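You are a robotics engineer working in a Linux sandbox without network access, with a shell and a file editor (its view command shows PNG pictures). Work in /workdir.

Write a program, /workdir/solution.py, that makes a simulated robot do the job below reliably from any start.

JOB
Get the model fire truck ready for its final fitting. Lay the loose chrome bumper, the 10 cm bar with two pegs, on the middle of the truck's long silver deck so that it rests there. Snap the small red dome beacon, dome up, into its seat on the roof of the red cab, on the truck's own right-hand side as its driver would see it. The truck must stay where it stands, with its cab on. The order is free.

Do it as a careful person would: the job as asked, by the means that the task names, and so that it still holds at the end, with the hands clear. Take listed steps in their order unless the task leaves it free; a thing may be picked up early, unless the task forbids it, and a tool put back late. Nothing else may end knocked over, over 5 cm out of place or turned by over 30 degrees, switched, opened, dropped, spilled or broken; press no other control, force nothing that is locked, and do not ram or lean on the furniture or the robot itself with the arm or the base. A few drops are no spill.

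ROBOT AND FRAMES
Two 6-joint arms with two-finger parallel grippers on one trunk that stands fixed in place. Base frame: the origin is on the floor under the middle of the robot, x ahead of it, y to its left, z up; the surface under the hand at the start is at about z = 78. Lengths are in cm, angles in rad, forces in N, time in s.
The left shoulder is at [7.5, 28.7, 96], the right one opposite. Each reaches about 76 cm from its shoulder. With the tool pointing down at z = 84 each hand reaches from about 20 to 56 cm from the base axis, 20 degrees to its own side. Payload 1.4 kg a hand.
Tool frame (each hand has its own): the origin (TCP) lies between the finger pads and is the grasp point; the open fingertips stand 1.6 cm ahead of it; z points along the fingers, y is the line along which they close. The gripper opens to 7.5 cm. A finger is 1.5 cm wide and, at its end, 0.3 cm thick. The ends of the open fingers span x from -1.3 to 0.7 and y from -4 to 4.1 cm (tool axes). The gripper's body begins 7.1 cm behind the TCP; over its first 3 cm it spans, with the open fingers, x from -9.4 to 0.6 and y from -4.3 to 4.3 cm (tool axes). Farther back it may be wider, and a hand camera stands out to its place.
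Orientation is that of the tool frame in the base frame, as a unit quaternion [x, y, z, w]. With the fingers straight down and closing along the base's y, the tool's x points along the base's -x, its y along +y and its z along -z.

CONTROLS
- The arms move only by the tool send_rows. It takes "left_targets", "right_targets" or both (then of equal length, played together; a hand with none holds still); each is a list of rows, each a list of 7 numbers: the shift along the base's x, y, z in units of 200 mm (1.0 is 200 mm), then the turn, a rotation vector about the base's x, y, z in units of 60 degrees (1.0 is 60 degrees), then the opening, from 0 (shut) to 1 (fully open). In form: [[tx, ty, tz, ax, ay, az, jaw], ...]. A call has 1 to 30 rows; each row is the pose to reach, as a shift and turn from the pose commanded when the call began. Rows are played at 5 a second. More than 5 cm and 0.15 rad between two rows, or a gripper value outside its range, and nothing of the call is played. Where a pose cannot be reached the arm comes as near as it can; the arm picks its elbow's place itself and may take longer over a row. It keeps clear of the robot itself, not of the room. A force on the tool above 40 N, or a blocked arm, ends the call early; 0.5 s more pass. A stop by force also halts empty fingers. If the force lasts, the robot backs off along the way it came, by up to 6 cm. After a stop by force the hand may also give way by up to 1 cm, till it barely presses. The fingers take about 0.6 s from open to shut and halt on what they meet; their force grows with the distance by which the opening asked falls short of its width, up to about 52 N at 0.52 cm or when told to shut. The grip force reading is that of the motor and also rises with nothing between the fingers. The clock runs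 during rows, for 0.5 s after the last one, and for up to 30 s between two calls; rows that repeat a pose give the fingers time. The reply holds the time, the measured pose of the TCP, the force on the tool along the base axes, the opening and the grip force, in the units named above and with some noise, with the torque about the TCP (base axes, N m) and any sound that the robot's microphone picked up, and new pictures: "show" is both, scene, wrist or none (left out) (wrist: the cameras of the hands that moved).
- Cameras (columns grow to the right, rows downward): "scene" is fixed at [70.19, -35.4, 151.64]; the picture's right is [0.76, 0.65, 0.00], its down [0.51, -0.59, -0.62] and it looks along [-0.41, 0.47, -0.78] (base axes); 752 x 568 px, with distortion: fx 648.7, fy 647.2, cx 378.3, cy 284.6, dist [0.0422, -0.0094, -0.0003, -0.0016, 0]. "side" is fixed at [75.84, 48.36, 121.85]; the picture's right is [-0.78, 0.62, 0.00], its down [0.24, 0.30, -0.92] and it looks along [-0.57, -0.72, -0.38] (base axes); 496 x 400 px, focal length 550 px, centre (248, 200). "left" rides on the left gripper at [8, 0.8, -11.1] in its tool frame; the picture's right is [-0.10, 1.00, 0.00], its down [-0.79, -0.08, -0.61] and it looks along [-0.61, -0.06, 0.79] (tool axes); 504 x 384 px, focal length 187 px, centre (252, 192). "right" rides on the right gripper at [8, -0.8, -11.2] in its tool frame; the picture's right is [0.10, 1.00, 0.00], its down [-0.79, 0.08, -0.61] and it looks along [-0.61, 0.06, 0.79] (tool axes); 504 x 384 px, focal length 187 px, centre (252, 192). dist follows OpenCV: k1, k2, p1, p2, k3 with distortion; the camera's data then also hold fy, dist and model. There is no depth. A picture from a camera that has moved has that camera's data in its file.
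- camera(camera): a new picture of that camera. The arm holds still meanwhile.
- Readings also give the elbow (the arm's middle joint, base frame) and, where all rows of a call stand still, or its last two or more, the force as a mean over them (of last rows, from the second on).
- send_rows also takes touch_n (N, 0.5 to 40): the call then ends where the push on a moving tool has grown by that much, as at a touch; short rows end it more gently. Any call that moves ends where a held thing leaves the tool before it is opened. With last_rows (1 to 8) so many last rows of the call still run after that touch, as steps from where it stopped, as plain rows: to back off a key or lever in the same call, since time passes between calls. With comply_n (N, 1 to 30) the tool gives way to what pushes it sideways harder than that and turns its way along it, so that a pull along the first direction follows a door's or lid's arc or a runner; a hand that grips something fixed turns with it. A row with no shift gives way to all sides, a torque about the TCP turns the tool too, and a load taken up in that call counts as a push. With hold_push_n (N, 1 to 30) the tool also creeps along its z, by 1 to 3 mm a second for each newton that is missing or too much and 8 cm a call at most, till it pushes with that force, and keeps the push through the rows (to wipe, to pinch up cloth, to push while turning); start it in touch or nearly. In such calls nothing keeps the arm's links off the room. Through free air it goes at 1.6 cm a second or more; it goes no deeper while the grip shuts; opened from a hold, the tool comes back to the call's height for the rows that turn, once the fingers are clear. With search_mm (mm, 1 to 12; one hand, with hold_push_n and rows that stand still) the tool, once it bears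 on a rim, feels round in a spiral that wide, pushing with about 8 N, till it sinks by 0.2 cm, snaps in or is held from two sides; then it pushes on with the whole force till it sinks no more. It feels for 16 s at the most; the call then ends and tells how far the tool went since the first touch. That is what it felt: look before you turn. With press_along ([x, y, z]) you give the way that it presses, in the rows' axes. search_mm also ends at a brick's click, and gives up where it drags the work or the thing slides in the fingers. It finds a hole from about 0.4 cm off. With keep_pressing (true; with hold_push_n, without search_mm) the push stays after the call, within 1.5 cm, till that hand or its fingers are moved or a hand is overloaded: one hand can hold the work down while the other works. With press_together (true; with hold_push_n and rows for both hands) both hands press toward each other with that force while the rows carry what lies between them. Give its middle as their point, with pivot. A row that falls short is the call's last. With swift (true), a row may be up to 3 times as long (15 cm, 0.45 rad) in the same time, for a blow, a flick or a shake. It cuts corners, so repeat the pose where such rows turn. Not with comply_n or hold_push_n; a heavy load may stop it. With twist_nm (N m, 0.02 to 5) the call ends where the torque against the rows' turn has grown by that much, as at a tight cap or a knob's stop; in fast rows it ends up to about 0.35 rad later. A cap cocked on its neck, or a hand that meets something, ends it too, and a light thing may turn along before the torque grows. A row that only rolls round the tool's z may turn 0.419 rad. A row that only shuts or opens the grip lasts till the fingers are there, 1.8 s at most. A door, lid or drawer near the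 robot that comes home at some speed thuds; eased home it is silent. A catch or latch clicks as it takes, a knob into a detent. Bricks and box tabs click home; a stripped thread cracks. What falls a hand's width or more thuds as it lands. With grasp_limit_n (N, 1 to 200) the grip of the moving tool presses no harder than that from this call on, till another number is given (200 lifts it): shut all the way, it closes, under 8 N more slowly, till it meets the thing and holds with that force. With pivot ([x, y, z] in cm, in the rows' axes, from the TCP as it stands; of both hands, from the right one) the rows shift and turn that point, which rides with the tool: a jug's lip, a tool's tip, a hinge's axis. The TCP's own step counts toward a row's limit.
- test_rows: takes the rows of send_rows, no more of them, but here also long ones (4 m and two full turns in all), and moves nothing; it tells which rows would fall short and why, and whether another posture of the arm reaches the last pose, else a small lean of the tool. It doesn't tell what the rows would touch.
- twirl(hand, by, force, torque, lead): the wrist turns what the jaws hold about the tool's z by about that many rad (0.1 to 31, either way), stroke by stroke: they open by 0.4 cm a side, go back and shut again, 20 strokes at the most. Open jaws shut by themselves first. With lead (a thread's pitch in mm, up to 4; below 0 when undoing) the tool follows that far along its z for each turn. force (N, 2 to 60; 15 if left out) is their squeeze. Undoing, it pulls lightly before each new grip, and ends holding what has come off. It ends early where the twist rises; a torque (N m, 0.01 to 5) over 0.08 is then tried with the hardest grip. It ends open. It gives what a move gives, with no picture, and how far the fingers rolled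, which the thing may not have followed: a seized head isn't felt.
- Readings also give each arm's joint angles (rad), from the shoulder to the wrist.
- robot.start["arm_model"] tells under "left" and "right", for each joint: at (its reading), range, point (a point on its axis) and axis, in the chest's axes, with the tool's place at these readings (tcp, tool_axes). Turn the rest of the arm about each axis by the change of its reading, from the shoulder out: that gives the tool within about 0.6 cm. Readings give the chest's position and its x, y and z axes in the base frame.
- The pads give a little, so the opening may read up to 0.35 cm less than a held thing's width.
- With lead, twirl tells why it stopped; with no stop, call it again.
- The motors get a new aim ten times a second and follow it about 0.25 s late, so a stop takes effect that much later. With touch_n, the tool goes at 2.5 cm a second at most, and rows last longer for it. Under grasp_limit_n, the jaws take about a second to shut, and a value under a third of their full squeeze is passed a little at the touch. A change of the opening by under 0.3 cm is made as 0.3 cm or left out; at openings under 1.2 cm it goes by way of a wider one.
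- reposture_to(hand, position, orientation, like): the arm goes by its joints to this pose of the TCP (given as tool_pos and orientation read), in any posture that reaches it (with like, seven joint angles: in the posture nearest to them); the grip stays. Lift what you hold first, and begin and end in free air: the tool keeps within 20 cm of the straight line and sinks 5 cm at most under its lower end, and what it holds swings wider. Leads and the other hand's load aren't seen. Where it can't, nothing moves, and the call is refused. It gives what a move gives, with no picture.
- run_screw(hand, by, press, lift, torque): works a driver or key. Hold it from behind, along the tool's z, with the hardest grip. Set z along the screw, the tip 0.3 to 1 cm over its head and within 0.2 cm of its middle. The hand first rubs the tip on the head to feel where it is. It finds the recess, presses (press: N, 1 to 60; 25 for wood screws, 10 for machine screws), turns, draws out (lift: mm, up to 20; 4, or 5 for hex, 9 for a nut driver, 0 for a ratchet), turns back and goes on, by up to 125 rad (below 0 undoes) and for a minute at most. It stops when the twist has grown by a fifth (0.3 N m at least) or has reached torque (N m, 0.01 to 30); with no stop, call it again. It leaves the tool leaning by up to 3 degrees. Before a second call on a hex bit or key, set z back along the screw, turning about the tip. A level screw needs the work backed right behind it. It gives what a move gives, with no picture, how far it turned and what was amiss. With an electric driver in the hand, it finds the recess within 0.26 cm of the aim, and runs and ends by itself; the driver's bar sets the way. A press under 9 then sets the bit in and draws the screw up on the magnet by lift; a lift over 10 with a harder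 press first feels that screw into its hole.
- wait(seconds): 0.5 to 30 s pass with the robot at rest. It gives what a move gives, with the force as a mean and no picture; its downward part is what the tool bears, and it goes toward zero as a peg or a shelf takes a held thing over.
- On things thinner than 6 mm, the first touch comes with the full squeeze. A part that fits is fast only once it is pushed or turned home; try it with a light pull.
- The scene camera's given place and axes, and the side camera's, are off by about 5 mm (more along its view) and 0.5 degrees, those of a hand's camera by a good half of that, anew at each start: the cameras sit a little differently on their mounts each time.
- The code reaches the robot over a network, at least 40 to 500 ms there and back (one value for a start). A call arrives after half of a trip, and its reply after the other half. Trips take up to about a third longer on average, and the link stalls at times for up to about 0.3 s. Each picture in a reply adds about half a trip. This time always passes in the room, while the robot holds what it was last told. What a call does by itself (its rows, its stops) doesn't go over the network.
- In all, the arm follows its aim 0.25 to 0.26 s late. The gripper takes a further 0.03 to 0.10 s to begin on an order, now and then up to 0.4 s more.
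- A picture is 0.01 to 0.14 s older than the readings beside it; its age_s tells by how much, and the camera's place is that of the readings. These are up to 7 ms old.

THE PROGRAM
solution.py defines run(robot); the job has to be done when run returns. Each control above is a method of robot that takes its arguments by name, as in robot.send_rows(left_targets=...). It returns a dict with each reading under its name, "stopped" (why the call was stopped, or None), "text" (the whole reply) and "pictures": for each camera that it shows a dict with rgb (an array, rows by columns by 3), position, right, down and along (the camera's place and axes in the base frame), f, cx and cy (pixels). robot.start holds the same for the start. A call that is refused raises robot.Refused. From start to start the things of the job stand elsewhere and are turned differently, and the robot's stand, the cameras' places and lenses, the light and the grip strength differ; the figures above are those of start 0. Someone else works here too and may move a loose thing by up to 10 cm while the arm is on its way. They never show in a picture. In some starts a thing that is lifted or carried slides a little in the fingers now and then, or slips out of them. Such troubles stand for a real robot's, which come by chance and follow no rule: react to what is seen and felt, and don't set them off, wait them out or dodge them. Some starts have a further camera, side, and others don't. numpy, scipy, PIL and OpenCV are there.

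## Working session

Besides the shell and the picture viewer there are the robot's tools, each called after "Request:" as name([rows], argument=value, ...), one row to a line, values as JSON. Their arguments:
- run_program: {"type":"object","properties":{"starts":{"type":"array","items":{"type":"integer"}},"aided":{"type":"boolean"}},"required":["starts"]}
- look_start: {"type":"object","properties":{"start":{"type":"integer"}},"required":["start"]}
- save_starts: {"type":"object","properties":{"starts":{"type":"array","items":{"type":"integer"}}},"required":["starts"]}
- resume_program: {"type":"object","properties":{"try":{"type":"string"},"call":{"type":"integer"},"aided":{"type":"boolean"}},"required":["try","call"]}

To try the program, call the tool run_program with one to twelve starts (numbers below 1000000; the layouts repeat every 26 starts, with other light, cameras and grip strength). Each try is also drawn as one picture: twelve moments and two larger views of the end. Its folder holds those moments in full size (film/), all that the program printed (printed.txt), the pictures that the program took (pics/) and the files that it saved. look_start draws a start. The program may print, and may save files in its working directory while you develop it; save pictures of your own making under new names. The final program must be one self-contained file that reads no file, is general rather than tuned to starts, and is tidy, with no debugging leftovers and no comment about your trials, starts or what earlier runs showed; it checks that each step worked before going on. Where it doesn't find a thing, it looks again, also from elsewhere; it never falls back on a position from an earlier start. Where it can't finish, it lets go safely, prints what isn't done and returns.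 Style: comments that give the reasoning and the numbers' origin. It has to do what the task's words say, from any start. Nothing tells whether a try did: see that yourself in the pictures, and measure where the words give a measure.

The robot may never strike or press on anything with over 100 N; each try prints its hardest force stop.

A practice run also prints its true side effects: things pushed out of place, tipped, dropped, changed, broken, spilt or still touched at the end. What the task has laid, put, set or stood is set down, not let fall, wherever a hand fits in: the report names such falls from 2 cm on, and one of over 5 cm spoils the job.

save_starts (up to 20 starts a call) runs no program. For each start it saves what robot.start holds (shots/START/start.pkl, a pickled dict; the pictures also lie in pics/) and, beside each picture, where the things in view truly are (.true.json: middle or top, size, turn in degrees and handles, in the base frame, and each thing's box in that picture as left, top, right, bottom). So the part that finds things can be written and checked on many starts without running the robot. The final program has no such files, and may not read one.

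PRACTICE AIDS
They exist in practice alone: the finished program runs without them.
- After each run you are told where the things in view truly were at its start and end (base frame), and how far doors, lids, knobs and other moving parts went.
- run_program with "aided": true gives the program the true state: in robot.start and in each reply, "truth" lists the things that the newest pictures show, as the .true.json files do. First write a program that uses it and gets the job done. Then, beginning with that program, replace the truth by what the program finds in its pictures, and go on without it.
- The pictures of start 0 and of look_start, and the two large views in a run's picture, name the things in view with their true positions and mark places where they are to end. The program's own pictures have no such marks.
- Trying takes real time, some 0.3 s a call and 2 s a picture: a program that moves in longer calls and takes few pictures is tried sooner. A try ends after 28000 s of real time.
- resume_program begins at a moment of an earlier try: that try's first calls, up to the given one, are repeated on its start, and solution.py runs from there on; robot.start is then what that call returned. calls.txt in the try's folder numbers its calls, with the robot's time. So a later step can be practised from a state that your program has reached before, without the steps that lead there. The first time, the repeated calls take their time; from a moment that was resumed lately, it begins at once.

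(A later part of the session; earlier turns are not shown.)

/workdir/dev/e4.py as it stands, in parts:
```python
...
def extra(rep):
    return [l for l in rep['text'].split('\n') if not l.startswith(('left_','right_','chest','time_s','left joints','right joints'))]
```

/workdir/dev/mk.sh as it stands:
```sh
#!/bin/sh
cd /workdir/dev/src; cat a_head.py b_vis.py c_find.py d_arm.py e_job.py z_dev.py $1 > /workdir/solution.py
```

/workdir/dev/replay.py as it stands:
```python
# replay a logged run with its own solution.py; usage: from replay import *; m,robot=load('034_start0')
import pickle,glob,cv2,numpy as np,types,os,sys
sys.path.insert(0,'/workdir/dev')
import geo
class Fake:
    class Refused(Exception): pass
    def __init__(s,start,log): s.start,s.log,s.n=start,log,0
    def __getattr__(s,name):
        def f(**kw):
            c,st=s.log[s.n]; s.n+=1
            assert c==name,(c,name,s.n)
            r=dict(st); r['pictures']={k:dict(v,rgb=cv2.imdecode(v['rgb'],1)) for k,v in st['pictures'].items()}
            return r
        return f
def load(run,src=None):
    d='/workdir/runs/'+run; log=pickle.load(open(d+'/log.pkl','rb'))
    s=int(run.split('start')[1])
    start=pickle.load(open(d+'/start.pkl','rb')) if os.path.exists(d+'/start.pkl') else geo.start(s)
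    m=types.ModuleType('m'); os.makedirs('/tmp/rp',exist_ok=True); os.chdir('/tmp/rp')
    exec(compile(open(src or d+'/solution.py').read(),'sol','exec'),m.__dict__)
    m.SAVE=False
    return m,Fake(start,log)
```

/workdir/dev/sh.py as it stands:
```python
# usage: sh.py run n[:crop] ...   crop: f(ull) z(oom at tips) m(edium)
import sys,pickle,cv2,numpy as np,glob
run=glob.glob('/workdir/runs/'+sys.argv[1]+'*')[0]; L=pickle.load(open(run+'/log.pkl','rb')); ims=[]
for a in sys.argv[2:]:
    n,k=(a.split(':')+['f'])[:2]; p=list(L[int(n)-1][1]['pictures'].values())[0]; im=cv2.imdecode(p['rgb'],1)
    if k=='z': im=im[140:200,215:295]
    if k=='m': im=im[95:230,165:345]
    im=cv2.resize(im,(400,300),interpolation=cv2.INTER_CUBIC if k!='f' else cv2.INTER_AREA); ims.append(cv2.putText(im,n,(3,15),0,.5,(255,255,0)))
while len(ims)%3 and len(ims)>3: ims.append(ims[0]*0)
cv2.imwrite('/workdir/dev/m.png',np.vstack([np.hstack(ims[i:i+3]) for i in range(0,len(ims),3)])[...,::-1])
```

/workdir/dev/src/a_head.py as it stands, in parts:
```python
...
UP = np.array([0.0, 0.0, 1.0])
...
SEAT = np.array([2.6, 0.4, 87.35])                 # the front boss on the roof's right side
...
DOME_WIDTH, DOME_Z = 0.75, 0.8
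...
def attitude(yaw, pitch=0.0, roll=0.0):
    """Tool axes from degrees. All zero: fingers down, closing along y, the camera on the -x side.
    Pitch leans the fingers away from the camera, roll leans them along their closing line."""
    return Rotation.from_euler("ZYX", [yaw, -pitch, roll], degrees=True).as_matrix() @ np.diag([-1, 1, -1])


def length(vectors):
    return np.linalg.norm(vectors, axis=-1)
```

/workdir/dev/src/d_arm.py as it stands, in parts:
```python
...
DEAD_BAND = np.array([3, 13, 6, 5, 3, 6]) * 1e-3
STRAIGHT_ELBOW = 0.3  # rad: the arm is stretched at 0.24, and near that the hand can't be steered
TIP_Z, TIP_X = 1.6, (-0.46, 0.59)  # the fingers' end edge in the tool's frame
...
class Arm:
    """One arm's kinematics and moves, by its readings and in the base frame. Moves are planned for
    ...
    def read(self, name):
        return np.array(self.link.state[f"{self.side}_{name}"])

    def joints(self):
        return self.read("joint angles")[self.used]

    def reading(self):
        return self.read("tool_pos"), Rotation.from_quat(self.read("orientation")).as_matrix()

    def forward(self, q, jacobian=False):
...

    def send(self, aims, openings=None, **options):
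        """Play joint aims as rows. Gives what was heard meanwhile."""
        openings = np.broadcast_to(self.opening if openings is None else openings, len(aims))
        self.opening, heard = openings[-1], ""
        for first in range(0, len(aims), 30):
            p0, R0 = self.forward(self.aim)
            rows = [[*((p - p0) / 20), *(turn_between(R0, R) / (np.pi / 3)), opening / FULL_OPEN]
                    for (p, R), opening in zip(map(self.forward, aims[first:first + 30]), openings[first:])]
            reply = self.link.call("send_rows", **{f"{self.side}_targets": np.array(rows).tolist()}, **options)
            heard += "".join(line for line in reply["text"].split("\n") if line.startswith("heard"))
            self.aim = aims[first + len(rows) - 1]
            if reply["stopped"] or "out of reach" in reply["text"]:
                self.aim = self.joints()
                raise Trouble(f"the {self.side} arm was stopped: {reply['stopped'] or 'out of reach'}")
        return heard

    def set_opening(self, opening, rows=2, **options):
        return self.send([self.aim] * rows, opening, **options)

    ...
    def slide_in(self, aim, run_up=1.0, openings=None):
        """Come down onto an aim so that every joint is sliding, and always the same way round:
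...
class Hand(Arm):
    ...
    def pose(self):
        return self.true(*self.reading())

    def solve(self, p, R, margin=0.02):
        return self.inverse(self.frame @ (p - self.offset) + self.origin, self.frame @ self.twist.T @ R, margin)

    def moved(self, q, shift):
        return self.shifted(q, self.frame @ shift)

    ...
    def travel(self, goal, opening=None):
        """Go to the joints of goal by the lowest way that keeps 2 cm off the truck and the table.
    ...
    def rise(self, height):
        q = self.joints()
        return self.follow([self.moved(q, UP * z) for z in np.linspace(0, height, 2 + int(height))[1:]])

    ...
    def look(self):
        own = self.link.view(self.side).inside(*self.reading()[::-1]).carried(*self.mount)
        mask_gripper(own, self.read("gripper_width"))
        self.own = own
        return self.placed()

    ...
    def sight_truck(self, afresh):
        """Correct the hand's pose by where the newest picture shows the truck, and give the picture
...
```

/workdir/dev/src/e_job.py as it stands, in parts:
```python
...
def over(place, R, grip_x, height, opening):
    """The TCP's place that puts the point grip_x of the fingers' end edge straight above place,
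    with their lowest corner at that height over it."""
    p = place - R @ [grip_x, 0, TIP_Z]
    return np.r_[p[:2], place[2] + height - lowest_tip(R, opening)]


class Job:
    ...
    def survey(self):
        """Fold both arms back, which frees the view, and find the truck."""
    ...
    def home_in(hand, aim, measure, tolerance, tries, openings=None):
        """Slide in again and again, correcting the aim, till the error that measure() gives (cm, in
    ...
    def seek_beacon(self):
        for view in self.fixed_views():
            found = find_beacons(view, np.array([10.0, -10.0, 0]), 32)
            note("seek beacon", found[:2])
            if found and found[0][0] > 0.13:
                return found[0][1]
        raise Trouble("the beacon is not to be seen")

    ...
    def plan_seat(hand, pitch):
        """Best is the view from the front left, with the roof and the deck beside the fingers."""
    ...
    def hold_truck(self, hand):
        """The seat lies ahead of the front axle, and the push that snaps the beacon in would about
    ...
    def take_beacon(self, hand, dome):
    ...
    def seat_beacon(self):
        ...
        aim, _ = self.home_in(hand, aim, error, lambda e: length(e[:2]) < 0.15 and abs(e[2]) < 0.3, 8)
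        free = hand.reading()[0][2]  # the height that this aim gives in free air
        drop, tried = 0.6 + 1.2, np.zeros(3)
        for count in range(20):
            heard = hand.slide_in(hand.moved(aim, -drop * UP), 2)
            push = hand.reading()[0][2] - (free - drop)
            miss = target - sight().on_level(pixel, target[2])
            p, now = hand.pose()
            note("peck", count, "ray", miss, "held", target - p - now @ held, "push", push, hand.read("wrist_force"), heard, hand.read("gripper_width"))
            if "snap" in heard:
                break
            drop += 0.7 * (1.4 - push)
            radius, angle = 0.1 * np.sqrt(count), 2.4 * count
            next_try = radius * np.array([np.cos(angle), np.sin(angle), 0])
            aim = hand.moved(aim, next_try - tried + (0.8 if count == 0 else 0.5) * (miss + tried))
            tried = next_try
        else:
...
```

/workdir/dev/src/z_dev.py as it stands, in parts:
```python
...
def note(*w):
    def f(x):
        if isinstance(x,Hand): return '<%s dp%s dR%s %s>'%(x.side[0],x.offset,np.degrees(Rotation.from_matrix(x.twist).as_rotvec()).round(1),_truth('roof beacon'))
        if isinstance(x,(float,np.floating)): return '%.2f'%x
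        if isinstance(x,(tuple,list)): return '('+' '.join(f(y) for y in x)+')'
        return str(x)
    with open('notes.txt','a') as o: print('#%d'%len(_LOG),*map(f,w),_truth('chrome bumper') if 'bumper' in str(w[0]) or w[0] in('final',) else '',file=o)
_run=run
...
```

```bash
cd /workdir/runs; for s in 0 1; do echo == $s; grep -v "home_in" 042_start$s/notes.txt | cut -c1-220 | head -70; done
```

```text
== 0
#3 truck [39.68  4.27  0.  ] 0.08 
#4 seek beacon ((0.31 [12.1 -2.9 78.8]) (0.08 [18.1 15.2 78.8])) 
#6 lookout <r dp[-0.45 -1.02  0.08] dR[-1.1  1.8  1.1] be[12.  -2.8 78.6] t0 y-90> True 
#9 touch <r dp[-0.45 -1.02  0.08] dR[-1.1  1.8  1.1] be[12.  -2.7 78.6] t0 y-90> 0.90 -0.05 
#11 lookout <l dp[-0.52 -0.51 -0.01] dR[ 0.8 -1.4  0.5] be[12.  -2.7 78.6] t0 y-90> True 
#11 plan left (20.50 -50 24) [12.3 -2.8 78.8] 
#13 hover ((0.33 [11.9 -2.6 78.8])) <l dp[-0.52 -0.51 -0.01] dR[ 0.8 -1.4  0.5] be[12.  -2.7 78.6] t0 y-90> 
#17 touch <l dp[-0.52 -0.51 -0.01] dR[ 0.8 -1.4  0.5] be[12.  -2.7 78.6] t0 y-90> 0.90 0.05 
#29 before close <l dp[-0.52 -0.51 -0.06] dR[ 0.8 -1.4  0.5] be[12.  -2.7 78.6] t0 y-90> [ 0.35 -0.    1.33] 
#31 closed <l dp[-0.52 -0.51 -0.06] dR[ 0.8 -1.4  0.5] be[12.  -2.7 78.6] t2 y-89> 0.7 [ 0.01 -0.01  0.01] 
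#33 lifted <l dp[-0.52 -0.51 -0.06] dR[ 0.8 -1.4  0.5] be[12.1 -2.8 81.5] t2 y-89> 0.7 
#33 held [ 0.37 -0.02  1.32] 
#35 over seat True <l dp[-0.39 -0.31  0.02] dR[ 0.8 -1.4  0.5] be[ 2.7  0.3 90.8] t3 y-70> 0.67 
#37   seat <l dp[-0.42 -0.27  0.  ] dR[ 0.8 -1.4  0.5] be[ 2.6  0.5 88.3] t2 y-70> 
#39   seat <l dp[-0.41 -0.3  -0.  ] dR[ 0.8 -1.4  0.5] be[ 2.8  0.3 88.5] t2 y-70> 
#41   seat <l dp[-0.56 -0.16  0.06] dR[ 0.8 -1.4  0.5] be[ 2.9  0.2 87.8] t2 y-70> 
#41 peck 0 ray [-0.02  0.03  0.  ] held [-0.1   0.09  0.06] push 1.09 [-1.7  1.4  2.7]  0.67 
#43   seat <l dp[-0.61 -0.14  0.13] dR[ 0.8 -1.4  0.5] be[ 2.6  0.3 87.9] t2 y-70> 
#43 peck 1 ray [ 0.1  -0.02  0.  ] held [ 0.13  0.02 -0.02] push 1.33 [ 0.  -0.5  4.7]  0.67 
#45   seat <l dp[-0.71 -0.09  0.1 ] dR[ 0.8 -1.4  0.5] be[ 2.7  0.3 87.9] t6 y-72> 
#45 peck 2 ray [ 0.12 -0.04  0.  ] held [ 0.17 -0.04 -0.01] push 1.40 [-1.5  1.   4.8]  0.63 
#47   seat <l dp[-0.61 -0.02  0.1 ] dR[ 0.8 -1.4  0.5] be[ 2.6  0.3 87.9] t5 y-72> 
#47 peck 3 ray [0.08 0.01 0.  ] held [ 0.14 -0.01 -0.05] push 1.43 [ 2.6 -1.5  5.3]  0.63 
#49   seat <l dp[-0.65 -0.1   0.09] dR[ 0.8 -1.4  0.5] be[ 2.7  0.4 87.9] t6 y-72> 
#49 peck 4 ray [ 0.06 -0.06  0.  ] held [ 0.09 -0.13  0.03] push 1.35 [-0.7  0.   5.4]  0.63 
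#51   seat <l dp[-0.61 -0.07  0.07] dR[ 0.8 -1.4  0.5] be[ 2.6  0.3 87.9] t6 y-72> 
#51 peck 5 ray [ 0.13 -0.05  0.  ] held [ 0.15 -0.05  0.02] push 1.40 [-0.9  1.5  5.3]  0.63 
#53   seat <l dp[-0.59 -0.08  0.09] dR[ 0.8 -1.4  0.5] be[ 2.9  0.2 87.8] t6 y-72> 
#53 peck 6 ray [-0.1   0.11  0.  ] held [-0.2   0.13  0.06] push 1.34 [-1.8  1.4  4.5]  0.63 
#55   seat <l dp[-0.83 -0.24  0.07] dR[ 0.8 -1.4  0.5] be[ 2.8  0.3 87.9] t6 y-72> 
#55 peck 7 ray [ 0.13 -0.01  0.  ] held [ 0.2  -0.03 -0.02] push 1.48 [0.8 0.2 5.5]  0.63 
#57   seat <l dp[-0.63 -0.21  0.08] dR[ 0.8 -1.4  0.5] be[ 2.9  0.1 87.8] t6 y-72> 
#57 peck 8 ray [-0.07  0.12  0.  ] held [-0.13  0.14  0.04] push 1.35 [-0.2  0.1  4.4]  0.63 
#59   seat <l dp[-0.59 -0.32  0.09] dR[ 0.8 -1.4  0.5] be[ 3.5  0.  87.5] t7 y-72> 
#59 peck 9 ray [-0.33 -0.07  0.  ] held [-0.8   0.22  0.36] push 1.06 [ 2.2 -0.9  3.2]  0.63 
#61   seat <l dp[-0.6  -0.33  0.11] dR[ 0.8 -1.4  0.5] be[ 2.6  0.4 87.9] t6 y-72> 
#61 peck 10 ray [ 0.15 -0.08  0.  ] held [ 0.2  -0.08 -0.03] push 1.67 [-0.1  0.6  6.6]  0.63 
#63   seat <l dp[-0.65 -0.29  0.06] dR[ 0.8 -1.4  0.5] be[ 2.9 -0.1 87.8] t7 y-72> 
#63 peck 11 ray [-0.03  0.3   0.  ] held [-0.05  0.33  0.09] push 1.42 [-3.4  2.2  3.8]  0.63 
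#65   seat <l dp[-0.66 -0.27  0.14] dR[ 0.8 -1.4  0.5] be[ 2.8  0.5 87.8] t6 y-72> 
#65 peck 12 ray [-0.03 -0.3   0.  ] held [-0.04 -0.33 -0.01] push 1.42 [-3.1  2.5  3.5]  0.63 
#67   seat <l dp[-0.55 -0.14  0.1 ] dR[ 0.8 -1.4  0.5] be[ 2.6  0.2 87.9] t7 y-72> 
#67 peck 13 ray [0.11 0.03 0.  ] held [ 0.15  0.01 -0.01] push 1.45 [0.2 1.5 6. ]  0.63 
#69   seat <l dp[-0.62 -0.23  0.09] dR[ 0.8 -1.4  0.5] be[ 3.2  0.1 87.8] t7 y-72> 
#69 peck 14 ray [-0.38  0.21  0.  ] held [-0.4   0.28  0.04] push 1.37 [ 0.9 -0.6  2.7]  0.63 
#71   seat <l dp[-0.65 -0.2   0.11] dR[ 0.8 -1.4  0.5] be[ 2.4  0.5 87.9] t7 y-72> 
#71 peck 15 ray [ 0.27 -0.23  0.  ] held [ 0.36 -0.3  -0.05] push 1.47 [-0.2  0.4  5.6]  0.63 
#73   seat <l dp[-0.6  -0.13  0.1 ] dR[ 0.8 -1.4  0.5] be[ 2.6  0.1 87.9] t7 y-72> 
#73 peck 16 ray [0.11 0.27 0.  ] held [ 0.15  0.25 -0.02] push 1.40 [-1.6  1.7  3.9]  0.63 
#75   seat <l dp[-0.71 -0.24  0.09] dR[ 0.8 -1.4  0.5] be[ 3.   0.7 87.8] t7 y-72> 
#75 peck 17 ray [-0.11 -0.4   0.  ] held [-0.09 -0.24  0.08] push 1.31 [1.2 1.4 4.8]  0.63 
#77   seat <l dp[-0.63 -0.06  0.12] dR[ 0.8 -1.4  0.5] be[ 2.6  0.6 87.9] t7 y-72> 
#77 peck 18 ray [ 0.12 -0.31  0.  ] held [ 0.21 -0.36 -0.05] push 1.47 [ 3.  -0.6  7. ]  0.63 
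#79   seat <l dp[-0.58 -0.23  0.1 ] dR[ 0.8 -1.4  0.5] be[ 3.4 -0.3 87.6] t8 y-72> 
#79 peck 19 ray [-0.29  0.37  0.  ] held [-0.66  0.61  0.28] push 1.10 [-1.4  1.4  2.4]  0.63 
#86 seek bumper 0.85 [ 11.8  -14.47  78.  ] 106.00 bu[ 11.4 -13.6  79.4] t2 y105
#88 lookout <r dp[-0.31 -0.1   0.47] dR[-3.2  3.2  0.4] be[ 8.7  4.5 78.5] t105 y41> True 
#88 lookout bumper 0.75 ([ 11.79 -15.1   78.  ] 1.82) bu[ 11.4 -13.6  79.4] t2 y105
#88 plan right (4 (-90 -0.15 2.80 0) 4 0) 
#90 sight bumper 0.98 ([ 12.07 -14.79  78.  ] 1.82) bu[ 11.4 -13.6  79.4] t2 y105
#91   track bumper ([ 12.07 -14.79  78.  ] 1.82) bu[ 11.4 -13.6  79.4] t2 y105
#93   track bumper ([ 12.08 -14.46  78.  ] 1.82) bu[ 11.4 -13.6  79.4] t2 y105
#95   track bumper ([ 12.07 -14.44  78.  ] 4.97) bu[ 11.4 -13.6  79.4] t2 y105
#96 touch <r dp[-0.31 -0.1   0.47] dR[-3.2  3.2  0.4] be[ 8.7  4.5 78.5] t105 y41> 0.90 0.93 
#98   track bumper ([ 11.94 -14.51  78.  ] 4.97) bu[ 11.4 -13.6  79.4] t3 y105
#99 closed bumper 1.41 [0.36 0.17 1.94] bu[ 11.4 -13.5  79.4] t3 y104
#101 lifted bumper 1.41 bu[ 11.3 -13.6  82.4] t3 y104
#102 carried 1.41 
#104 sight bumper False <r dp[-0.31 -0.1  -0.46] dR[-3.2  3.2  0.4] be[ 8.7  4.5 78.5] t105 y41> bu[  0.4 -18.7  86.1] t5 y180
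#106 sight bumper False <r dp[-0.31 -0.1  -0.46] dR[-3.2  3.2  0.4] be[ 8.7  4.5 78.5] t105 y41> bu[  0.6 -18.5  86. ] t5 y180
== 1
#3 truck [45.28  9.95  0.  ] 0.26 
#4 seek beacon ((0.30 [12.1 -2.8 78.8]) (0.09 [18.2 15.4 78.8])) 
#6 lookout <r dp[-0.03  0.21  1.  ] dR[-1.2 -2.9  5. ] be[12.  -2.8 78.6] t0 y-90> True 
#9 touch <r dp[-0.03  0.21  1.  ] dR[-1.2 -2.9  5. ] be[12.  -2.7 78.6] t0 y-90> 0.90 0.98 
#11 lookout <l dp[ 0.32  0.99 -0.21] dR[1.7 2.5 0.5] be[12.  -2.7 78.6] t0 y-90> True 
#11 plan left (20.50 -50 24) [12.1 -2.8 78.8] 
#13 hover ((0.32 [12.3 -2.6 78.8])) <l dp[ 0.32  0.99 -0.21] dR[1.7 2.5 0.5] be[12.  -2.7 78.6] t0 y-90> 
#17 touch <l dp[ 0.32  0.99 -0.21] dR[1.7 2.5 0.5] be[12.  -2.7 78.6] t0 y-90> 0.90 0.26 
#31 before close <l dp[ 0.32  0.99 -0.47] dR[1.7 2.5 0.5] be[12.  -2.7 78.6] t0 y-90> [ 0.4  -0.    1.25] 
#33 closed <l dp[ 0.32  0.99 -0.47] dR[1.7 2.5 0.5] be[12.  -2.7 78.6] t4 y-90> 0.75 [ 0.05 -0.    0.05] 
#35 lifted <l dp[ 0.32  0.99 -0.47] dR[1.7 2.5 0.5] be[12.1 -2.7 81.5] t4 y-90> 0.75 
#35 held [ 0.49 -0.05  1.21] 
#37 over seat True <l dp[ 0.19  1.01 -0.47] dR[1.7 2.5 0.5] be[ 2.8  0.5 90.8] t4 y-71> 0.75 
#39   seat <l dp[ 0.17  1.06 -0.45] dR[1.7 2.5 0.5] be[ 2.6  0.4 88.2] t4 y-70> 
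#41   seat <l dp[ 0.13  1.04 -0.48] dR[1.7 2.5 0.5] be[ 2.8  0.3 88.7] t4 y-70> 
#43   seat <l dp[-0.06  1.05 -0.44] dR[1.7 2.5 0.5] be[ 3.1  0.1 87.8] t4 y-71> 
#43 peck 0 ray [-0.09  0.07  0.  ] held [-0.09  0.22  0.12] push 0.83 [-1.1  0.5  1.5]  0.75 
#45   seat <l dp[-0.09  1.16 -0.38] dR[1.7 2.5 0.5] be[ 2.7  0.3 87.9] t3 y-71> 
#45 peck 1 ray [ 0.1  -0.02  0.  ] held [0.17 0.   0.05] push 1.25 [ 2.6 -0.6  4.6]  0.75 
#47   seat <l dp[-0.08  1.19 -0.38] dR[1.7 2.5 0.5] be[ 2.7  0.3 87.9] t3 y-71> 
#47 peck 2 ray [ 0.13 -0.01  0.  ] held [0.19 0.01 0.06] push 1.33 [ 0.9 -1.   5.8]  0.75 
#49   seat <l dp[-0.04  1.24 -0.35] dR[1.7 2.5 0.5] be[ 2.7  0.3 87.9] t3 y-71> 
#49 peck 3 ray [0.1  0.01 0.  ] held [ 0.13 -0.04  0.03] push 1.38 [0.2 0.1 5.9]  0.75 
#51   seat <l dp[-0.14  1.03 -0.34] dR[1.7 2.5 0.5] be[ 2.7  0.3 87.9] t3 y-71> 
#51 peck 4 ray [ 0.06 -0.05  0.  ] held [ 0.17 -0.05  0.01] push 1.40 [ 2.4 -1.3  6.1]  0.75 
#53   seat <l dp[-0.04  1.12 -0.37] dR[1.7 2.5 0.5] be[ 2.7  0.3 87.9] t3 y-71> 
#53 peck 5 ray [0.11 0.01 0.  ] held [0.19 0.04 0.07] push 1.37 [-2.   1.6  4.7]  0.78 
#55   seat <l dp[-0.05  1.16 -0.31] dR[1.7 2.5 0.5] be[ 2.7  0.3 87.9] t3 y-71> 
#55 peck 6 ray [0.06 0.02 0.  ] held [0.18 0.04 0.02] push 1.38 [-5.2  2.7  5.8]  0.78 
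#57   seat <l dp[-0.1   1.08 -0.35] dR[1.7 2.5 0.5] be[ 2.7  0.3 87.9] t2 y-72> 
#57 peck 7 ray [ 0.1  -0.01  0.  ] held [ 0.16 -0.01  0.03] push 1.42 [-0.9  0.4  6.2]  0.78 
#59   seat <l dp[-0.07  1.14 -0.34] dR[1.7 2.5 0.5] be[ 2.6  0.3 87.7] t3 y-71> 
#59 peck 8 ray [ 0.35 -0.14  0.  ] held [ 0.23 -0.01  0.21] push 1.22 [ 3.3 -1.2  7. ] heard: snap 0.78 
#63 released <l dp[-0.07  1.14 -0.34] dR[1.7 2.5 0.5] be[ 2.7  0.4 87.7] t14 y-68> 
#68 seek bumper 0.81 [ 10.55 -18.93  78.  ] 9.00 bu[ 11.2 -18.7  79.2] t0 y9
#70 lookout <r dp[-0.22  1.    1.08] dR[-1.6 -3.3  4.7] be[ 2.7  0.4 87.7] t15 y-61> True 
#70 lookout bumper 0.38 ([ 10.42 -20.77  78.  ] 0.09) bu[ 11.2 -18.7  79.2] t0 y9
#70 plan right (40.26 (0 2.00 3.90 8) 24 0) 
#72 sight bumper 0.05 None bu[  8.2 -14.6  79.2] t0 y3
#77 cpu 6.45 
```

```bash
cd /workdir/runs; for s in 7 17; do echo == $s; grep -v "home_in\|  seat\|track" 042_start$s/notes.txt | sed 's/dR\[[^]]*\]//' | cut -c1-200 | head -60; done; grep -l "snap" */printed.txt; grep -B3 -A1 "snap" 03[2-4]_*/notes.txt | cut -c1-200 | head -30
```

```text
== 7
#4 truck [47.75 15.11  0.  ] -0.05 
#5 seek beacon ((0.38 [12.3 -2.8 78.8]) (0.11 [18.6 15.5 78.8])) 
#7 lookout <r dp[1.89 0.32 1.22]  be[12.  -2.8 78.6] t0 y-90> True 
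#10 touch <r dp[1.89 0.32 1.22]  be[12.  -2.8 78.6] t0 y-90> 0.90 0.99 
#12 lookout <l dp[2.47 0.42 0.05]  be[12.  -2.8 78.6] t0 y-90> True 
#12 plan left (20.50 -50 24) [11.9 -2.7 78.8] 
#14 hover ((0.30 [12.1 -2.6 78.8])) <l dp[2.47 0.42 0.05]  be[12.  -2.8 78.6] t0 y-90> 
#18 touch <l dp[2.47 0.42 0.05]  be[12.  -2.8 78.6] t0 y-90> 0.90 0.01 
#30 before close <l dp[2.47 0.42 0.04]  be[12.  -2.9 78.6] t0 y-90> [ 0.32 -0.    1.27] 
#32 closed <l dp[2.47 0.42 0.04]  be[12.  -2.9 78.6] t3 y-90> 0.74 [-0.01 -0.02  0.  ] 
#34 lifted <l dp[2.47 0.42 0.04]  be[12.  -2.9 81.6] t3 y-90> 0.74 
#34 held [0.37 0.01 1.25] 
#36 over seat True <l dp[2.44 0.29 0.11]  be[ 2.5  0.  90.5] t3 y-70> 0.74 
#44 peck 0 ray [0.11 0.15 0.  ] held [0.01 0.15 0.09] push 0.95 [0.1 0.4 4.2]  0.74 
#46 peck 1 ray [ 0.13 -0.05  0.  ] held [ 0.13 -0.11  0.05] push 1.23 [-0.6  0.2  4.9]  0.74 
#48 peck 2 ray [ 0.1  -0.04  0.  ] held [ 0.06 -0.12  0.03] push 1.35 [-0.8 -0.3  4.5]  0.74 
#50 peck 3 ray [ 0.17 -0.1   0.  ] held [ 0.1  -0.12  0.06] push 1.44 [-1.5  1.1  6.1]  0.74 
#52 peck 4 ray [ 0.12 -0.1   0.  ] held [ 0.08 -0.13  0.06] push 1.34 [-6.   3.2  4. ]  0.74 
#54 peck 5 ray [ 0.1  -0.04  0.  ] held [ 0.08 -0.08  0.03] push 1.37 [-5.6  2.4  4.4]  0.74 
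#56 peck 6 ray [-0.54 -0.3   0.  ] held [-1.34  0.14  0.61] push 0.90 [-0.4  0.9  0.6]  0.74 
#58 peck 7 ray [-0.49 -0.43  0.  ] held [-1.33  0.08  0.68] push 1.20 [ 3.5 -0.7  2.8]  0.74 
#60 peck 8 ray [-0.49 -0.01  0.  ] held [-1.4   0.46  0.69] push 1.33 [-3.8  1.  -0.6]  0.74 
#62 peck 9 ray [-0.49  0.01  0.  ] held [-1.46  0.59  0.73] push 1.32 [1.8 0.3 2.9]  0.74 
#64 peck 10 ray [0.06 0.23 0.  ] held [-0.06  0.3   0.14] push 1.96 [2.7 0.3 6.5]  0.74 
#66 peck 11 ray [0.16 0.3  0.  ] held [0.13 0.28 0.08] push 1.61 [-1.   1.   6.1]  0.74 
#68 peck 12 ray [ 0.23 -0.19  0.  ] held [ 0.15 -0.21  0.11] push 1.48 [3.8 1.2 6.6]  0.74 
#70 peck 13 ray [ 0.44 -0.25  0.  ] held [ 0.17 -0.12  0.23] push 1.25 [-4.3  1.3  3.9] heard: snap 0.74 
#74 released <l dp[2.45 0.6  0.19]  be[ 2.6  0.4 87.7] t0 y-71> 
#79 seek bumper 0.91 [ 12.  -13.6  78. ] 88.00 bu[ 12.  -14.4  79.4] t2 y-93
#81 lookout <r dp[2.84 1.43 0.87]  be[ 2.6  0.4 87.7] t0 y-71> True 
#81 lookout bumper 0.61 ([ 12.4 -13.2  78. ] 1.54) bu[ 12.  -14.4  79.4] t2 y-93
#81 plan right (126.22 (90 -0.15 2.80 0) 24 20) 
#83 sight bumper 0.49 ([ 13.56 -12.45  78.  ] 4.67) bu[ 12.  -14.4  79.4] t2 y-93
#83 plan right None 
#89 cpu 9.47 
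== 17
#3 truck [49.81 15.11  0.  ] 0.23 
#4 seek beacon ((0.25 [12.  -2.9 78.8])) 
#6 lookout <r dp[-0.92 -0.75  0.84]  be[12.  -2.8 78.6] t0 y-90> True 
#9 touch <r dp[-0.92 -0.75  0.84]  be[12.  -3.  78.6] t0 y-90> 0.90 0.77 
#11 lookout <l dp[-0.16  0.63 -0.22]  be[12.  -3.  78.6] t0 y-90> True 
#11 plan left (36.05 -50 33) [12.  -2.9 78.8] 
#13 hover ((0.28 [11.8 -2.7 78.8])) <l dp[-0.16  0.63 -0.22]  be[12.  -3.  78.6] t0 y-90> 
#21 touch <l dp[-0.16  0.63 -0.22]  be[12.  -3.  78.6] t0 y-90> 0.90 -0.11 
#33 before close <l dp[-0.16  0.63 -0.12]  be[12.  -3.  78.6] t0 y-90> [0.35 0.   1.35] 
#35 closed <l dp[-0.16  0.63 -0.12]  be[12.  -3.  78.6] t0 y-89> 0.72 [0.03 0.01 0.01] 
#37 lifted <l dp[-0.16  0.63 -0.12]  be[12.6 -3.2 83. ] t3 y-89> 0.72 
#37 held [0.4  0.   1.32] 
#39 over seat True <l dp[-0.25  0.64 -0.22]  be[ 2.7  0.3 90.4] t1 y-70> 0.72 
#43 peck 0 ray [ 0.18 -0.15  0.  ] held [ 0.09 -0.05  0.02] push 1.10 [-1.9  1.4  1.8]  0.72 
#45 peck 1 ray [ 0.19 -0.14  0.  ] held [ 0.1  -0.03  0.07] push 1.27 [-5.9  2.6  3.2]  0.72 
#47 peck 2 ray [-0.04 -0.34  0.  ] held [-0.59  0.07  0.33] push 1.11 [-2.3  0.4  2. ]  0.72 
#49 peck 3 ray [-0.04 -0.42  0.  ] held [-1.15  0.34  0.61] push 1.07 [ 2.4 -1.4  2.7]  0.72 
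#51 peck 4 ray [-0.02 -0.52  0.  ] held [-1.32  0.37  0.7 ] push 1.18 [1.8 0.3 1.8]  0.72 
#53 peck 5 ray [ 0.04 -0.18  0.  ] held [-1.37  0.77  0.71] push 1.31 [-1.7  1.9  1. ]  0.72 
#55 peck 6 ray [ 0.26 -0.31  0.  ] held [-1.54  0.94  0.99] push 1.15 [-3.3  1.5 -0.2]  0.72 
#57 peck 7 ray [ 0.36 -0.4   0.  ] held [-1.66  0.9   1.02] push 1.29 [ 3.9 -1.7  2. ]  0.72 
#59 peck 8 ray [ 0.72 -0.5   0.  ] held [-1.81  1.16  1.3 ] push 1.08 [0.  0.6 1.1]  0.72 
#61 peck 9 ray [ 1.23 -0.97  0.  ] held [-2.13  1.28  1.76] push 0.85 [-1.7  0.2  0.3]  0.72 
#63 peck 10 ray [ 1.74 -1.17  0.  ] held [-2.4   1.62  2.19] push 0.88 [-4.6  3.1 -0.3]  0.72 
#72 seek bumper 0.78 [ 13.59 -27.28  78.  ] 171.00 bu[ 13.1 -27.   79.2] t0 y173
#74 lookout <r dp[-0.8  -0.97  0.93]  be[ 5.9 -2.2 78.5] t104 y-94> True 
#74 lookout bumper 0.71 ([ 13.94 -28.95  78.  ] 2.98) bu[ 13.1 -27.   79.2] t0 y173
#74 plan right (78.97 (-90 -0.15 2.80 0) 28 -16) 
#76 sight bumper 0.44 ([ 13.97 -26.72  78.  ] 2.98) bu[ 13.1 -27.   79.2] t0 y173
#76 plan right (81.70 (-90 -0.15 2.80 0) 32 -16) 
#78 sight bumper 0.66 ([ 13.89 -26.45  78.  ] 3.00) bu[ 13.1 -27.   79.2] t0 y173
#88 touch <r dp[-0.8  -0.97  0.93]  be[ 5.9 -2.2 78.5] t104 y-94> 0.90 1.83 
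#91 closed bumper 0.14 [0.37 0.15 1.75] bu[ 14.3 -27.1  80.2] t63 y161
#93 lifted bumper 0.12 bu[ 14.4 -27.2  82.9] t63 y166
#99 cpu 9.60 
030_start5/printed.txt
031_start5/printed.txt
033_start5/printed.txt
034_start0/printed.txt
034_start7/printed.txt
041_start0/printed.txt
042_start0/printed.txt
042_start1/printed.txt
042_start7/printed.txt
033_start5/notes.txt-#56   seat <l dp[ 0.21 -1.09  0.09] dR[-1.2 -2.5  1. ] be[ 2.6  0.4 87.9] t3 y-51> 
033_start5/notes.txt-#56 peck 1 [-0.03  0.14  0.26]  0.74 
033_start5/notes.txt-#58   seat <l dp[ 0.36 -1.13  0.08] dR[-1.2 -2.5  1. ] be[ 2.6  0.4 87.8] t3 y-51> 
033_start5/notes.txt:#58 peck 2 [0.08 0.08 0.4 ] heard: snap 0.74 
033_start5/notes.txt-#61 released <l dp[ 0.36 -1.13  0.08] dR[-1.2 -2.5  1. ] be[ 2.6  0.4 87.7] t0 y-51> 
--
034_start7/notes.txt-#50   seat <l dp[2.24 0.89 0.19] dR[-1.3  0.4  3.1] be[ 2.6  0.3 87.9] t2 y-79> 
034_start7/notes.txt-#50 peck 4 [ 0.14 -0.23 -0.06] 0.77  0.6 
034_start7/notes.txt-#52   seat <l dp[2.26 0.9  0.18] dR[-1.3  0.4  3.1] be[ 2.6  0.3 87.7] t2 y-79> 
034_start7/notes.txt:#52 peck 5 [ 0.2  -0.17  0.12] 0.54 heard: snap 0.6 
034_start7/notes.txt-#55 released <l dp[2.26 0.9  0.18] dR[-1.3  0.4  3.1] be[ 2.6  0.3 87.7] t0 y-79> 
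```

```bash
cd /workdir/dev; cat > k1.py <<'E'
from replay import *
import sys,io,contextlib
rec=[]
for run in ['042_start0','042_start1','042_start7','042_start17']:
    m,robot=load(run)
    sl=m.Arm.slide_in; fo=m.Arm.follow; ep=[0]
    def s(self,*a,**k):
        r=sl(self,*a,**k)
        q=self.joints(); J=self.forward(q,True)[2].copy(); J[3:]/=20; J[:3]/=100
        W=np.r_[self.read('wrist_force'),self.read('moment')]
        rec.append((run,self.side,ep[0],self.aim-q,J.T@W,W,q)); return r
    def f(self,*a,**k):
        ep[0]+=1; return fo(self,*a,**k)
    m.Arm.slide_in=s; m.Arm.follow=f
    try:
        with contextlib.redirect_stdout(io.StringIO()): m._run(robot)
    except Exception as e: print(run,repr(e))
import itertools
D=[];T=[]
for k,g in itertools.groupby(rec,key=lambda r:r[:3]):
    g=list(g)
    if len(g)<3: continue
    d=np.array([r[3] for r in g]); t=np.array([r[4] for r in g]); D.append(d-d.mean(0)); T.append(t-t.mean(0))
D=np.vstack(D);T=np.vstack(T); np.set_printoptions(precision=3)
for j in range(6):
    k=(D[:,j]@T[:,j])/(D[:,j]@D[:,j]); print(j,'K',k,'corr',np.corrcoef(D[:,j],T[:,j])[0,1],'sd',D[:,j].std(),T[:,j].std())
E
python3 k1.py
```

```text
0 K -3.1766596502802407 corr -0.021007669505641084 sd 0.0016642336499258358 0.2516558956212829
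1 K -74.57827892699031 corr -0.6615108537050803 sd 0.008365388618211825 0.9431081624849839
2 K -49.84772803877617 corr -0.2603661074660439 sd 0.0065504144352064525 1.254092863642127
3 K -12.906065916490073 corr -0.174858113058104 sd 0.01222979989908499 0.9026667443827777
4 K -8.020393255280766 corr -0.33872471553072175 sd 0.003990654034588998 0.09449152434308743
5 K -9.31025291282016 corr -0.20918575677577145 sd 0.0022136292544434636 0.09852223464801989
```

```bash
cd /workdir/dev; cat > x4.py <<'E'

def run(robot):
    job=Job(robot); job.survey(); h=job.left
    place=np.array([12,8,78.]); R=attitude(-20,22)
    place=np.array([-12,6,78.])
    aim=h.solve(over(place,R,0,1.5,1),R)
    h.travel(h.moved(aim,3*UP),1); h.slide_in(aim)
    rec=[]
    def r():
        q=h.joints(); J=h.forward(q,True)[2].copy(); J[3:]/=20; J[:3]/=100
        W=np.r_[h.read('wrist_force'),h.read('moment')]
        rec.append((h.aim.copy(),q,J.T@W,W,h.reading()[0]))
    r()
    for z in (1.5,2.5,3.5,4.5):
        a=h.moved(aim,-z*UP); h.send([a]*2); r()
    rng=np.random.default_rng(0)
    for i in range(30):
        h.send([a+rng.uniform(-1,1,6)*[.02,.015,.015,.04,.06,.06]]*2); r()
    h.send([a]*2); h.rise(5)
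    pickle.dump(rec,open('rec.pkl','wb'))
E
./mk.sh ../x4.py
```

```text
(no output)
```

Request:
run_program(starts=[1])

```text
start 1: the program crashed; ended at 23 s after 11 calls; force stops 0; side effects: none; picture: runs/043_start1/film.png
truly, at the start (base frame, cm): chrome bumper middle [56.3, -9.4, 79.2], turned 9.0 degrees; truck deck top [45.2, -8.8, 83.8], turned -90.0 degrees; truck cab middle [45.0, 9.8, 83.8], turned -90.0 degrees; front left wheel middle [40.8, 7.5, 80.1], turned to -0.0 degrees (shut 0.0, open 360.0); rear left wheel middle [41.5, -20.4, 80.1], turned to -0.0 degrees (shut 0.0, open 360.0); boom rest middle [45.0, 2.3, 85.1], turned -90.0 degrees; model fire truck middle [44.9, -7.9, 82.1], turned -90.0 degrees; front right wheel middle [49.2, 7.5, 80.1], turned to -0.0 degrees (shut 0.0, open 360.0); rear right wheel middle [48.4, -20.4, 80.1], turned to -0.0 degrees (shut 0.0, open 360.0); roof beacon middle [57.0, 7.0, 78.6], turned -90.0 degrees
truly, at the end (base frame, cm): chrome bumper middle [56.3, -9.4, 79.2], turned 9.0 degrees; truck deck top [45.2, -8.8, 83.8], turned -90.0 degrees; truck cab middle [45.0, 9.8, 83.8], turned -90.0 degrees; front left wheel middle [40.8, 7.5, 80.1], turned to -0.0 degrees (shut 0.0, open 360.0); front right wheel middle [49.2, 7.5, 80.1], turned to -0.0 degrees (shut 0.0, open 360.0); boom rest middle [45.0, 2.3, 85.1], turned -90.0 degrees; model fire truck middle [44.9, -7.9, 82.1], turned -90.0 degrees; roof beacon middle [57.0, 7.0, 78.6], turned -90.0 degrees; rear left wheel middle [41.5, -20.4, 80.1], turned to -0.0 degrees (shut 0.0, open 360.0); rear right wheel middle [48.4, -20.4, 80.1], turned to -0.0 degrees (shut 0.0, open 360.0)
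truly, parts that move: front left wheel turns from 0 (shut) to 360 (open) degrees: -0 at the start, -0 to -0 on the way, -0 at the end; rear left wheel turns from 0 (shut) to 360 (open) degrees: -0 at the start, -0 to -0 on the way, -0 at the end; front right wheel turns from 0 (shut) to 360 (open) degrees: -0 at the start, -0 to -0 on the way, -0 at the end; rear right wheel turns from 0 (shut) to 360 (open) degrees: -0 at the start, -0 to -0 on the way, -0 at the end
Traceback (most recent call last):
  File "solution.py", line 1140, in run
    h.send([a+rng.uniform(-1,1,6)*[.02,.015,.015,.04,.06,.06]]*2); r()
    ~~~~~~^^^^^^^^^^^^^^^^^^^^^^^^^^^^^^^^^^^^^^^^^^^^^^^^^^^^^^^
  File "solution.py", line 498, in send
    reply = self.link.call("send_rows", **{f"{self.side}_targets": np.array(rows).tolist()}, **options)
  File "solution.py", line 1096, in _dev_call
    r=_call(self,control,**kw); _S['link']=self
  File "solution.py", line 409, in call
    reply = getattr(self.robot, control)(**arguments)
Refused: row 1 steps farther than a row can; nothing moved
```

```bash
cd /workdir/dev; sed -i 's/h.send(\[a+rng.uniform(-1,1,6)\*\[.02,.015,.015,.04,.06,.06\]\]\*2); r()/b=a+rng.uniform(-1,1,6)*[.02,.015,.015,.04,.05,.06]; h.send([(h.aim+b)\/2,b,b]); r()/' x4.py; ./mk.sh ../x4.py; grep -n "rng.uniform" x4.py
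```

```text
18:        b=a+rng.uniform(-1,1,6)*[.02,.015,.015,.04,.05,.06]; h.send([(h.aim+b)/2,b,b]); r()
```

Request:
run_program(starts=[1], aided=true)

```text
start 1: the program ran to its end; ended at 68 s after 41 calls; force stops 0; side effects: none; picture: runs/044_start1/film.png
truly, at the start (base frame, cm): chrome bumper middle [56.3, -9.4, 79.2], turned 9.0 degrees; truck deck top [45.2, -8.8, 83.8], turned -90.0 degrees; truck cab middle [45.0, 9.8, 83.8], turned -90.0 degrees; front left wheel middle [40.8, 7.5, 80.1], turned to -0.0 degrees (shut 0.0, open 360.0); rear left wheel middle [41.5, -20.4, 80.1], turned to -0.0 degrees (shut 0.0, open 360.0); boom rest middle [45.0, 2.3, 85.1], turned -90.0 degrees; model fire truck middle [44.9, -7.9, 82.1], turned -90.0 degrees; front right wheel middle [49.2, 7.5, 80.1], turned to -0.0 degrees (shut 0.0, open 360.0); rear right wheel middle [48.4, -20.4, 80.1], turned to -0.0 degrees (shut 0.0, open 360.0); roof beacon middle [57.0, 7.0, 78.6], turned -90.0 degrees
truly, at the end (base frame, cm): chrome bumper middle [56.3, -9.4, 79.2], turned 9.0 degrees; truck deck top [45.2, -8.8, 83.8], turned -90.0 degrees; truck cab middle [45.0, 9.8, 83.8], turned -90.0 degrees; front left wheel middle [40.8, 7.5, 80.1], turned to -0.0 degrees (shut 0.0, open 360.0); boom rest middle [45.0, 2.3, 85.1], turned -90.0 degrees; front right wheel middle [49.2, 7.5, 80.1], turned to -0.0 degrees (shut 0.0, open 360.0); model fire truck middle [44.9, -7.9, 82.1], turned -90.0 degrees; roof beacon middle [57.0, 7.0, 78.6], turned -90.0 degrees; rear left wheel middle [41.5, -20.4, 80.1], turned to -0.0 degrees (shut 0.0, open 360.0); rear right wheel middle [48.4, -20.4, 80.1], turned to -0.0 degrees (shut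 0.0, open 360.0)
truly, parts that move: front left wheel turns from 0 (shut) to 360 (open) degrees: -0 at the start, -0 to -0 on the way, -0 at the end; rear left wheel turns from 0 (shut) to 360 (open) degrees: -0 at the start, -0 to -0 on the way, -0 at the end; front right wheel turns from 0 (shut) to 360 (open) degrees: -0 at the start, -0 to -0 on the way, -0 at the end; rear right wheel turns from 0 (shut) to 360 (open) degrees: -0 at the start, -0 to -0 on the way, -0 at the end
```

```bash
cd /workdir/dev; cat > k2.py <<'E'
import pickle,numpy as np,glob
np.set_printoptions(precision=3,suppress=True,linewidth=200)
rec=pickle.load(open(sorted(glob.glob('/workdir/runs/*/rec.pkl'))[-1],'rb'))
D=np.array([r[0]-r[1] for r in rec]);T=np.array([r[2] for r in rec])
for r in rec[:8]: print(r[0]-r[1],r[3],r[4])
for j in range(6):
    print(j,np.polyfit(D[:,j],T[:,j],1),np.corrcoef(D[:,j],T[:,j])[0,1],D[:,j].std(),T[:,j].std())
E
python3 k2.py
```

```text
[-0.004 -0.004  0.009 -0.009 -0.003 -0.001] [ 0.8  -1.2  -0.9   0.01  0.04  0.03] [32.78 15.99 81.33]
[ 0.     0.014  0.01  -0.011 -0.002  0.002] [-0.1  -1.1   2.3  -0.01  0.    0.  ] [33.03 15.95 80.29]
[-0.002  0.04   0.015 -0.035 -0.003  0.002] [-5.1   2.2  11.6   0.07  0.09 -0.01] [33.06 15.92 80.01]
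[-0.004  0.072  0.022 -0.07  -0.003  0.   ] [-7.7   4.   19.9   0.16  0.13  0.02] [33.02 15.88 79.93]
[-0.002  0.095  0.031 -0.11  -0.002  0.003] [-9.4   3.5  30.3   0.28  0.23  0.12] [32.92 15.93 79.56]
[-0.006  0.094  0.021 -0.154  0.004  0.017] [-11.4    4.9   29.3    0.3    0.3   -0.03] [33.09 15.91 79.78]
[-0.012  0.096  0.045 -0.094  0.015 -0.019] [-6.7   1.1  29.7   0.35  0.28  0.09] [32.95 15.96 79.65]
[-0.009  0.092  0.034 -0.131 -0.     0.013] [-7.3   2.1  29.4   0.37  0.39 -0.04] [33.05 15.87 79.85]
0 [-56.389  -0.042] -0.8435851301072487 0.005717643948774323 0.38219436986074207
1 [-70.813   0.222] -0.969608618309803 0.023413908961017495 1.7099721325015464
2 [-76.609   0.454] -0.8360717320054107 0.011038650496551086 1.0114671852417467
3 [-8.623  0.088] -0.6378169229766137 0.03586628103807377 0.4848934127754985
4 [-8.669  0.012] -0.6447189066947134 0.01582309613042641 0.21276137671468512
5 [-8.261 -0.01 ] -0.8926947530674566 0.013855230785363541 0.12821961443380284
```

```bash
cd /workdir/runs; sed -n 34,44p 042_start0/calls.txt | cut -c1-200; wc -l 042_start0/calls.txt; cd ../dev; python3 sh.py 042_start1 41:m 43:m 45:m 59:m 63:m 63:f
```

```text
34 57.2 s send_rows
35 57.3 s camera
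36 59.7 s send_rows
37 59.8 s camera
38 62.2 s send_rows
39 62.4 s camera
40 65.0 s send_rows
41 65.1 s camera
42 67.9 s send_rows
43 68.0 s camera
44 70.8 s send_rows
114 042_start0/calls.txt
```

View /workdir/dev/m.png

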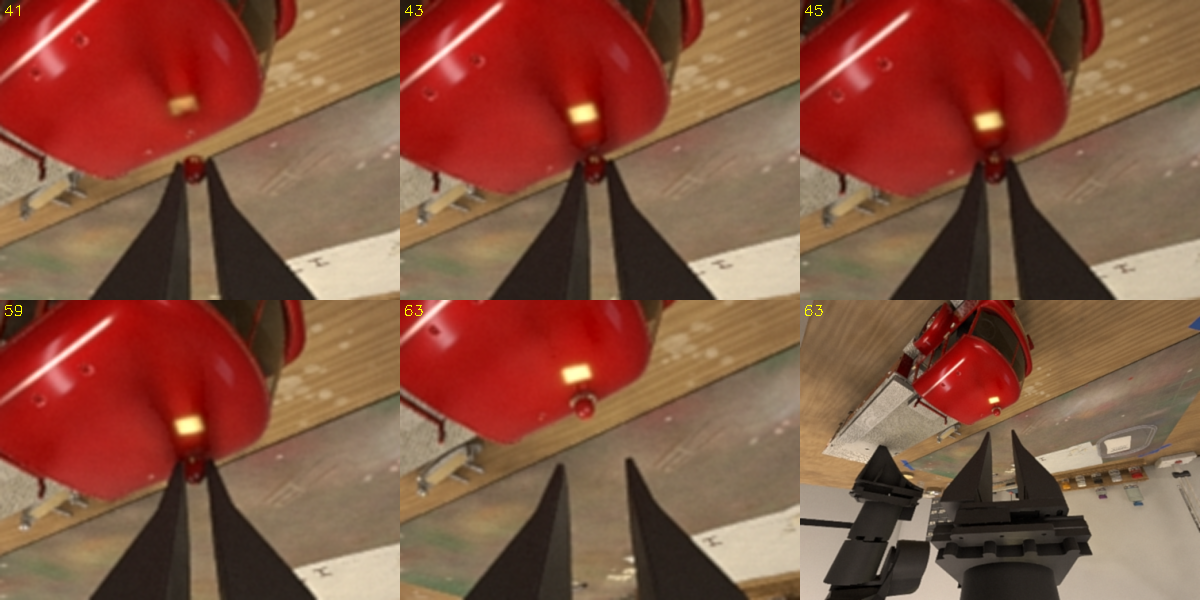

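```bash
cd /workdir/dev; cat >> src/z_dev.py <<'E'
RESUME=None
_run2=run
def run(robot):
    if RESUME:
        import replay
        d='/workdir/runs/'+RESUME[0]
        fake=replay.Fake(pickle.load(open(d+'/start.pkl','rb')),pickle.load(open(d+'/log.pkl','rb'))); real=robot
        class Both:
            start=fake.start; Refused=real.Refused
            def __getattr__(s,name): return getattr(fake if fake.n<RESUME[1] else real,name)
        robot=Both()
    _run2(robot)
E
python3 - <<'E'
s=open('src/d_arm.py').read()
s=s.replace("STRAIGHT_ELBOW =","STIFFNESS = np.array([80, 80, 80, 10, 10, 10])  # N m for each rad that a joint trails its aim\nSTRAIGHT_ELBOW =")
s=s.replace('''    def send(self, aims''','''    def strain(self, force):
        """What to add to the aims so that the fingertips, where they stand, push with that force (N).
        Merely aiming lower would push along the fingers, as the wrist is so much softer than the rest."""
        _, R, J = self.forward(self.joints(), True)
        torque = J[:3].T @ force + J[3:].T @ np.cross(TIP_Z * R[:, 2], force) / 20
        return torque / 100 / STIFFNESS

    def send(self, aims''')
open('src/d_arm.py','w').write(s)
E
cat > x5.py <<'E'

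RESUME=(RUN,CALL)
def seat_beacon(self):
        dome = self.seek_beacon()
        hand = self.left
        self.hold_truck(self.right)
        pitch, held, pixel = self.take_beacon(hand, dome)
        R, target = self.plan_seat(hand, pitch), SEAT + DOME_Z * UP
        hand.travel(hand.moved(hand.solve(target - R @ held, R, 0), 2.5 * UP))
        hand.look()
        note("over seat", hand.sight_truck(afresh=False) is not None, hand, hand.read("gripper_width"))
        aim = hand.solve(target + 0.6 * UP - R @ held, R, 0)
        def error():
            hand.look(); hand.sight_truck(afresh=False)
            p, now = hand.pose()
            return target + 0.6 * UP - (p + now @ held)
        aim, _ = self.home_in(hand, aim, error, lambda e: length(e[:2]) < 0.15 and abs(e[2]) < 0.3, 8)
        target=target+[-.13,.04,0]
        e=error()
        for i in range(6):
            aim=hand.moved(aim,.7*e*[1,1,0])
            low=hand.moved(aim,-0.9*UP)
            hand.slide_in(low,1.5); e=error(); note('touch',e-.6*UP,hand,hand.read('wrist_force'))
            if length(e[:2])<.15: break
        heard=''
        for F in (3,6,8,10,12,14,16,18):
            heard=hand.send([low+hand.strain(-F*UP)]*2); note('push',F,error()-.6*UP,hand,hand.read('wrist_force'),heard)
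            if 'snap' in heard: break
        for f in np.arange(F-3,-9,-3):
            heard=hand.send([low+hand.strain(-f*UP)]*2); note('ease',f,error()-.6*UP,hand,hand.read('wrist_force'),heard)
        hand.set_opening(2); hand.rise(3); hand.look(); note('end',hand)
        raise SystemExit
Job.seat_beacon=seat_beacon
E
cat > rs.sh <<'E'
#!/bin/sh
# rs.sh extra.py RUN CALL
cd /workdir/dev; (echo "RUN,CALL='$2',$3"; cat $1) > /workdir/dev/_x.py; ./mk.sh ../_x.py
E
chmod +x rs.sh; sed -i 's/raise SystemExit/self.lay_bumper=Job.lay_bumper=lambda *a:0; raise ZeroDivisionError/' x5.py; cat >> x5.py <<'E'
_r3=run
def run(robot):
    try: _r3(robot)
    except ZeroDivisionError: pass
E
./rs.sh x5.py 042_start0 39
```

```text
(no output)
```

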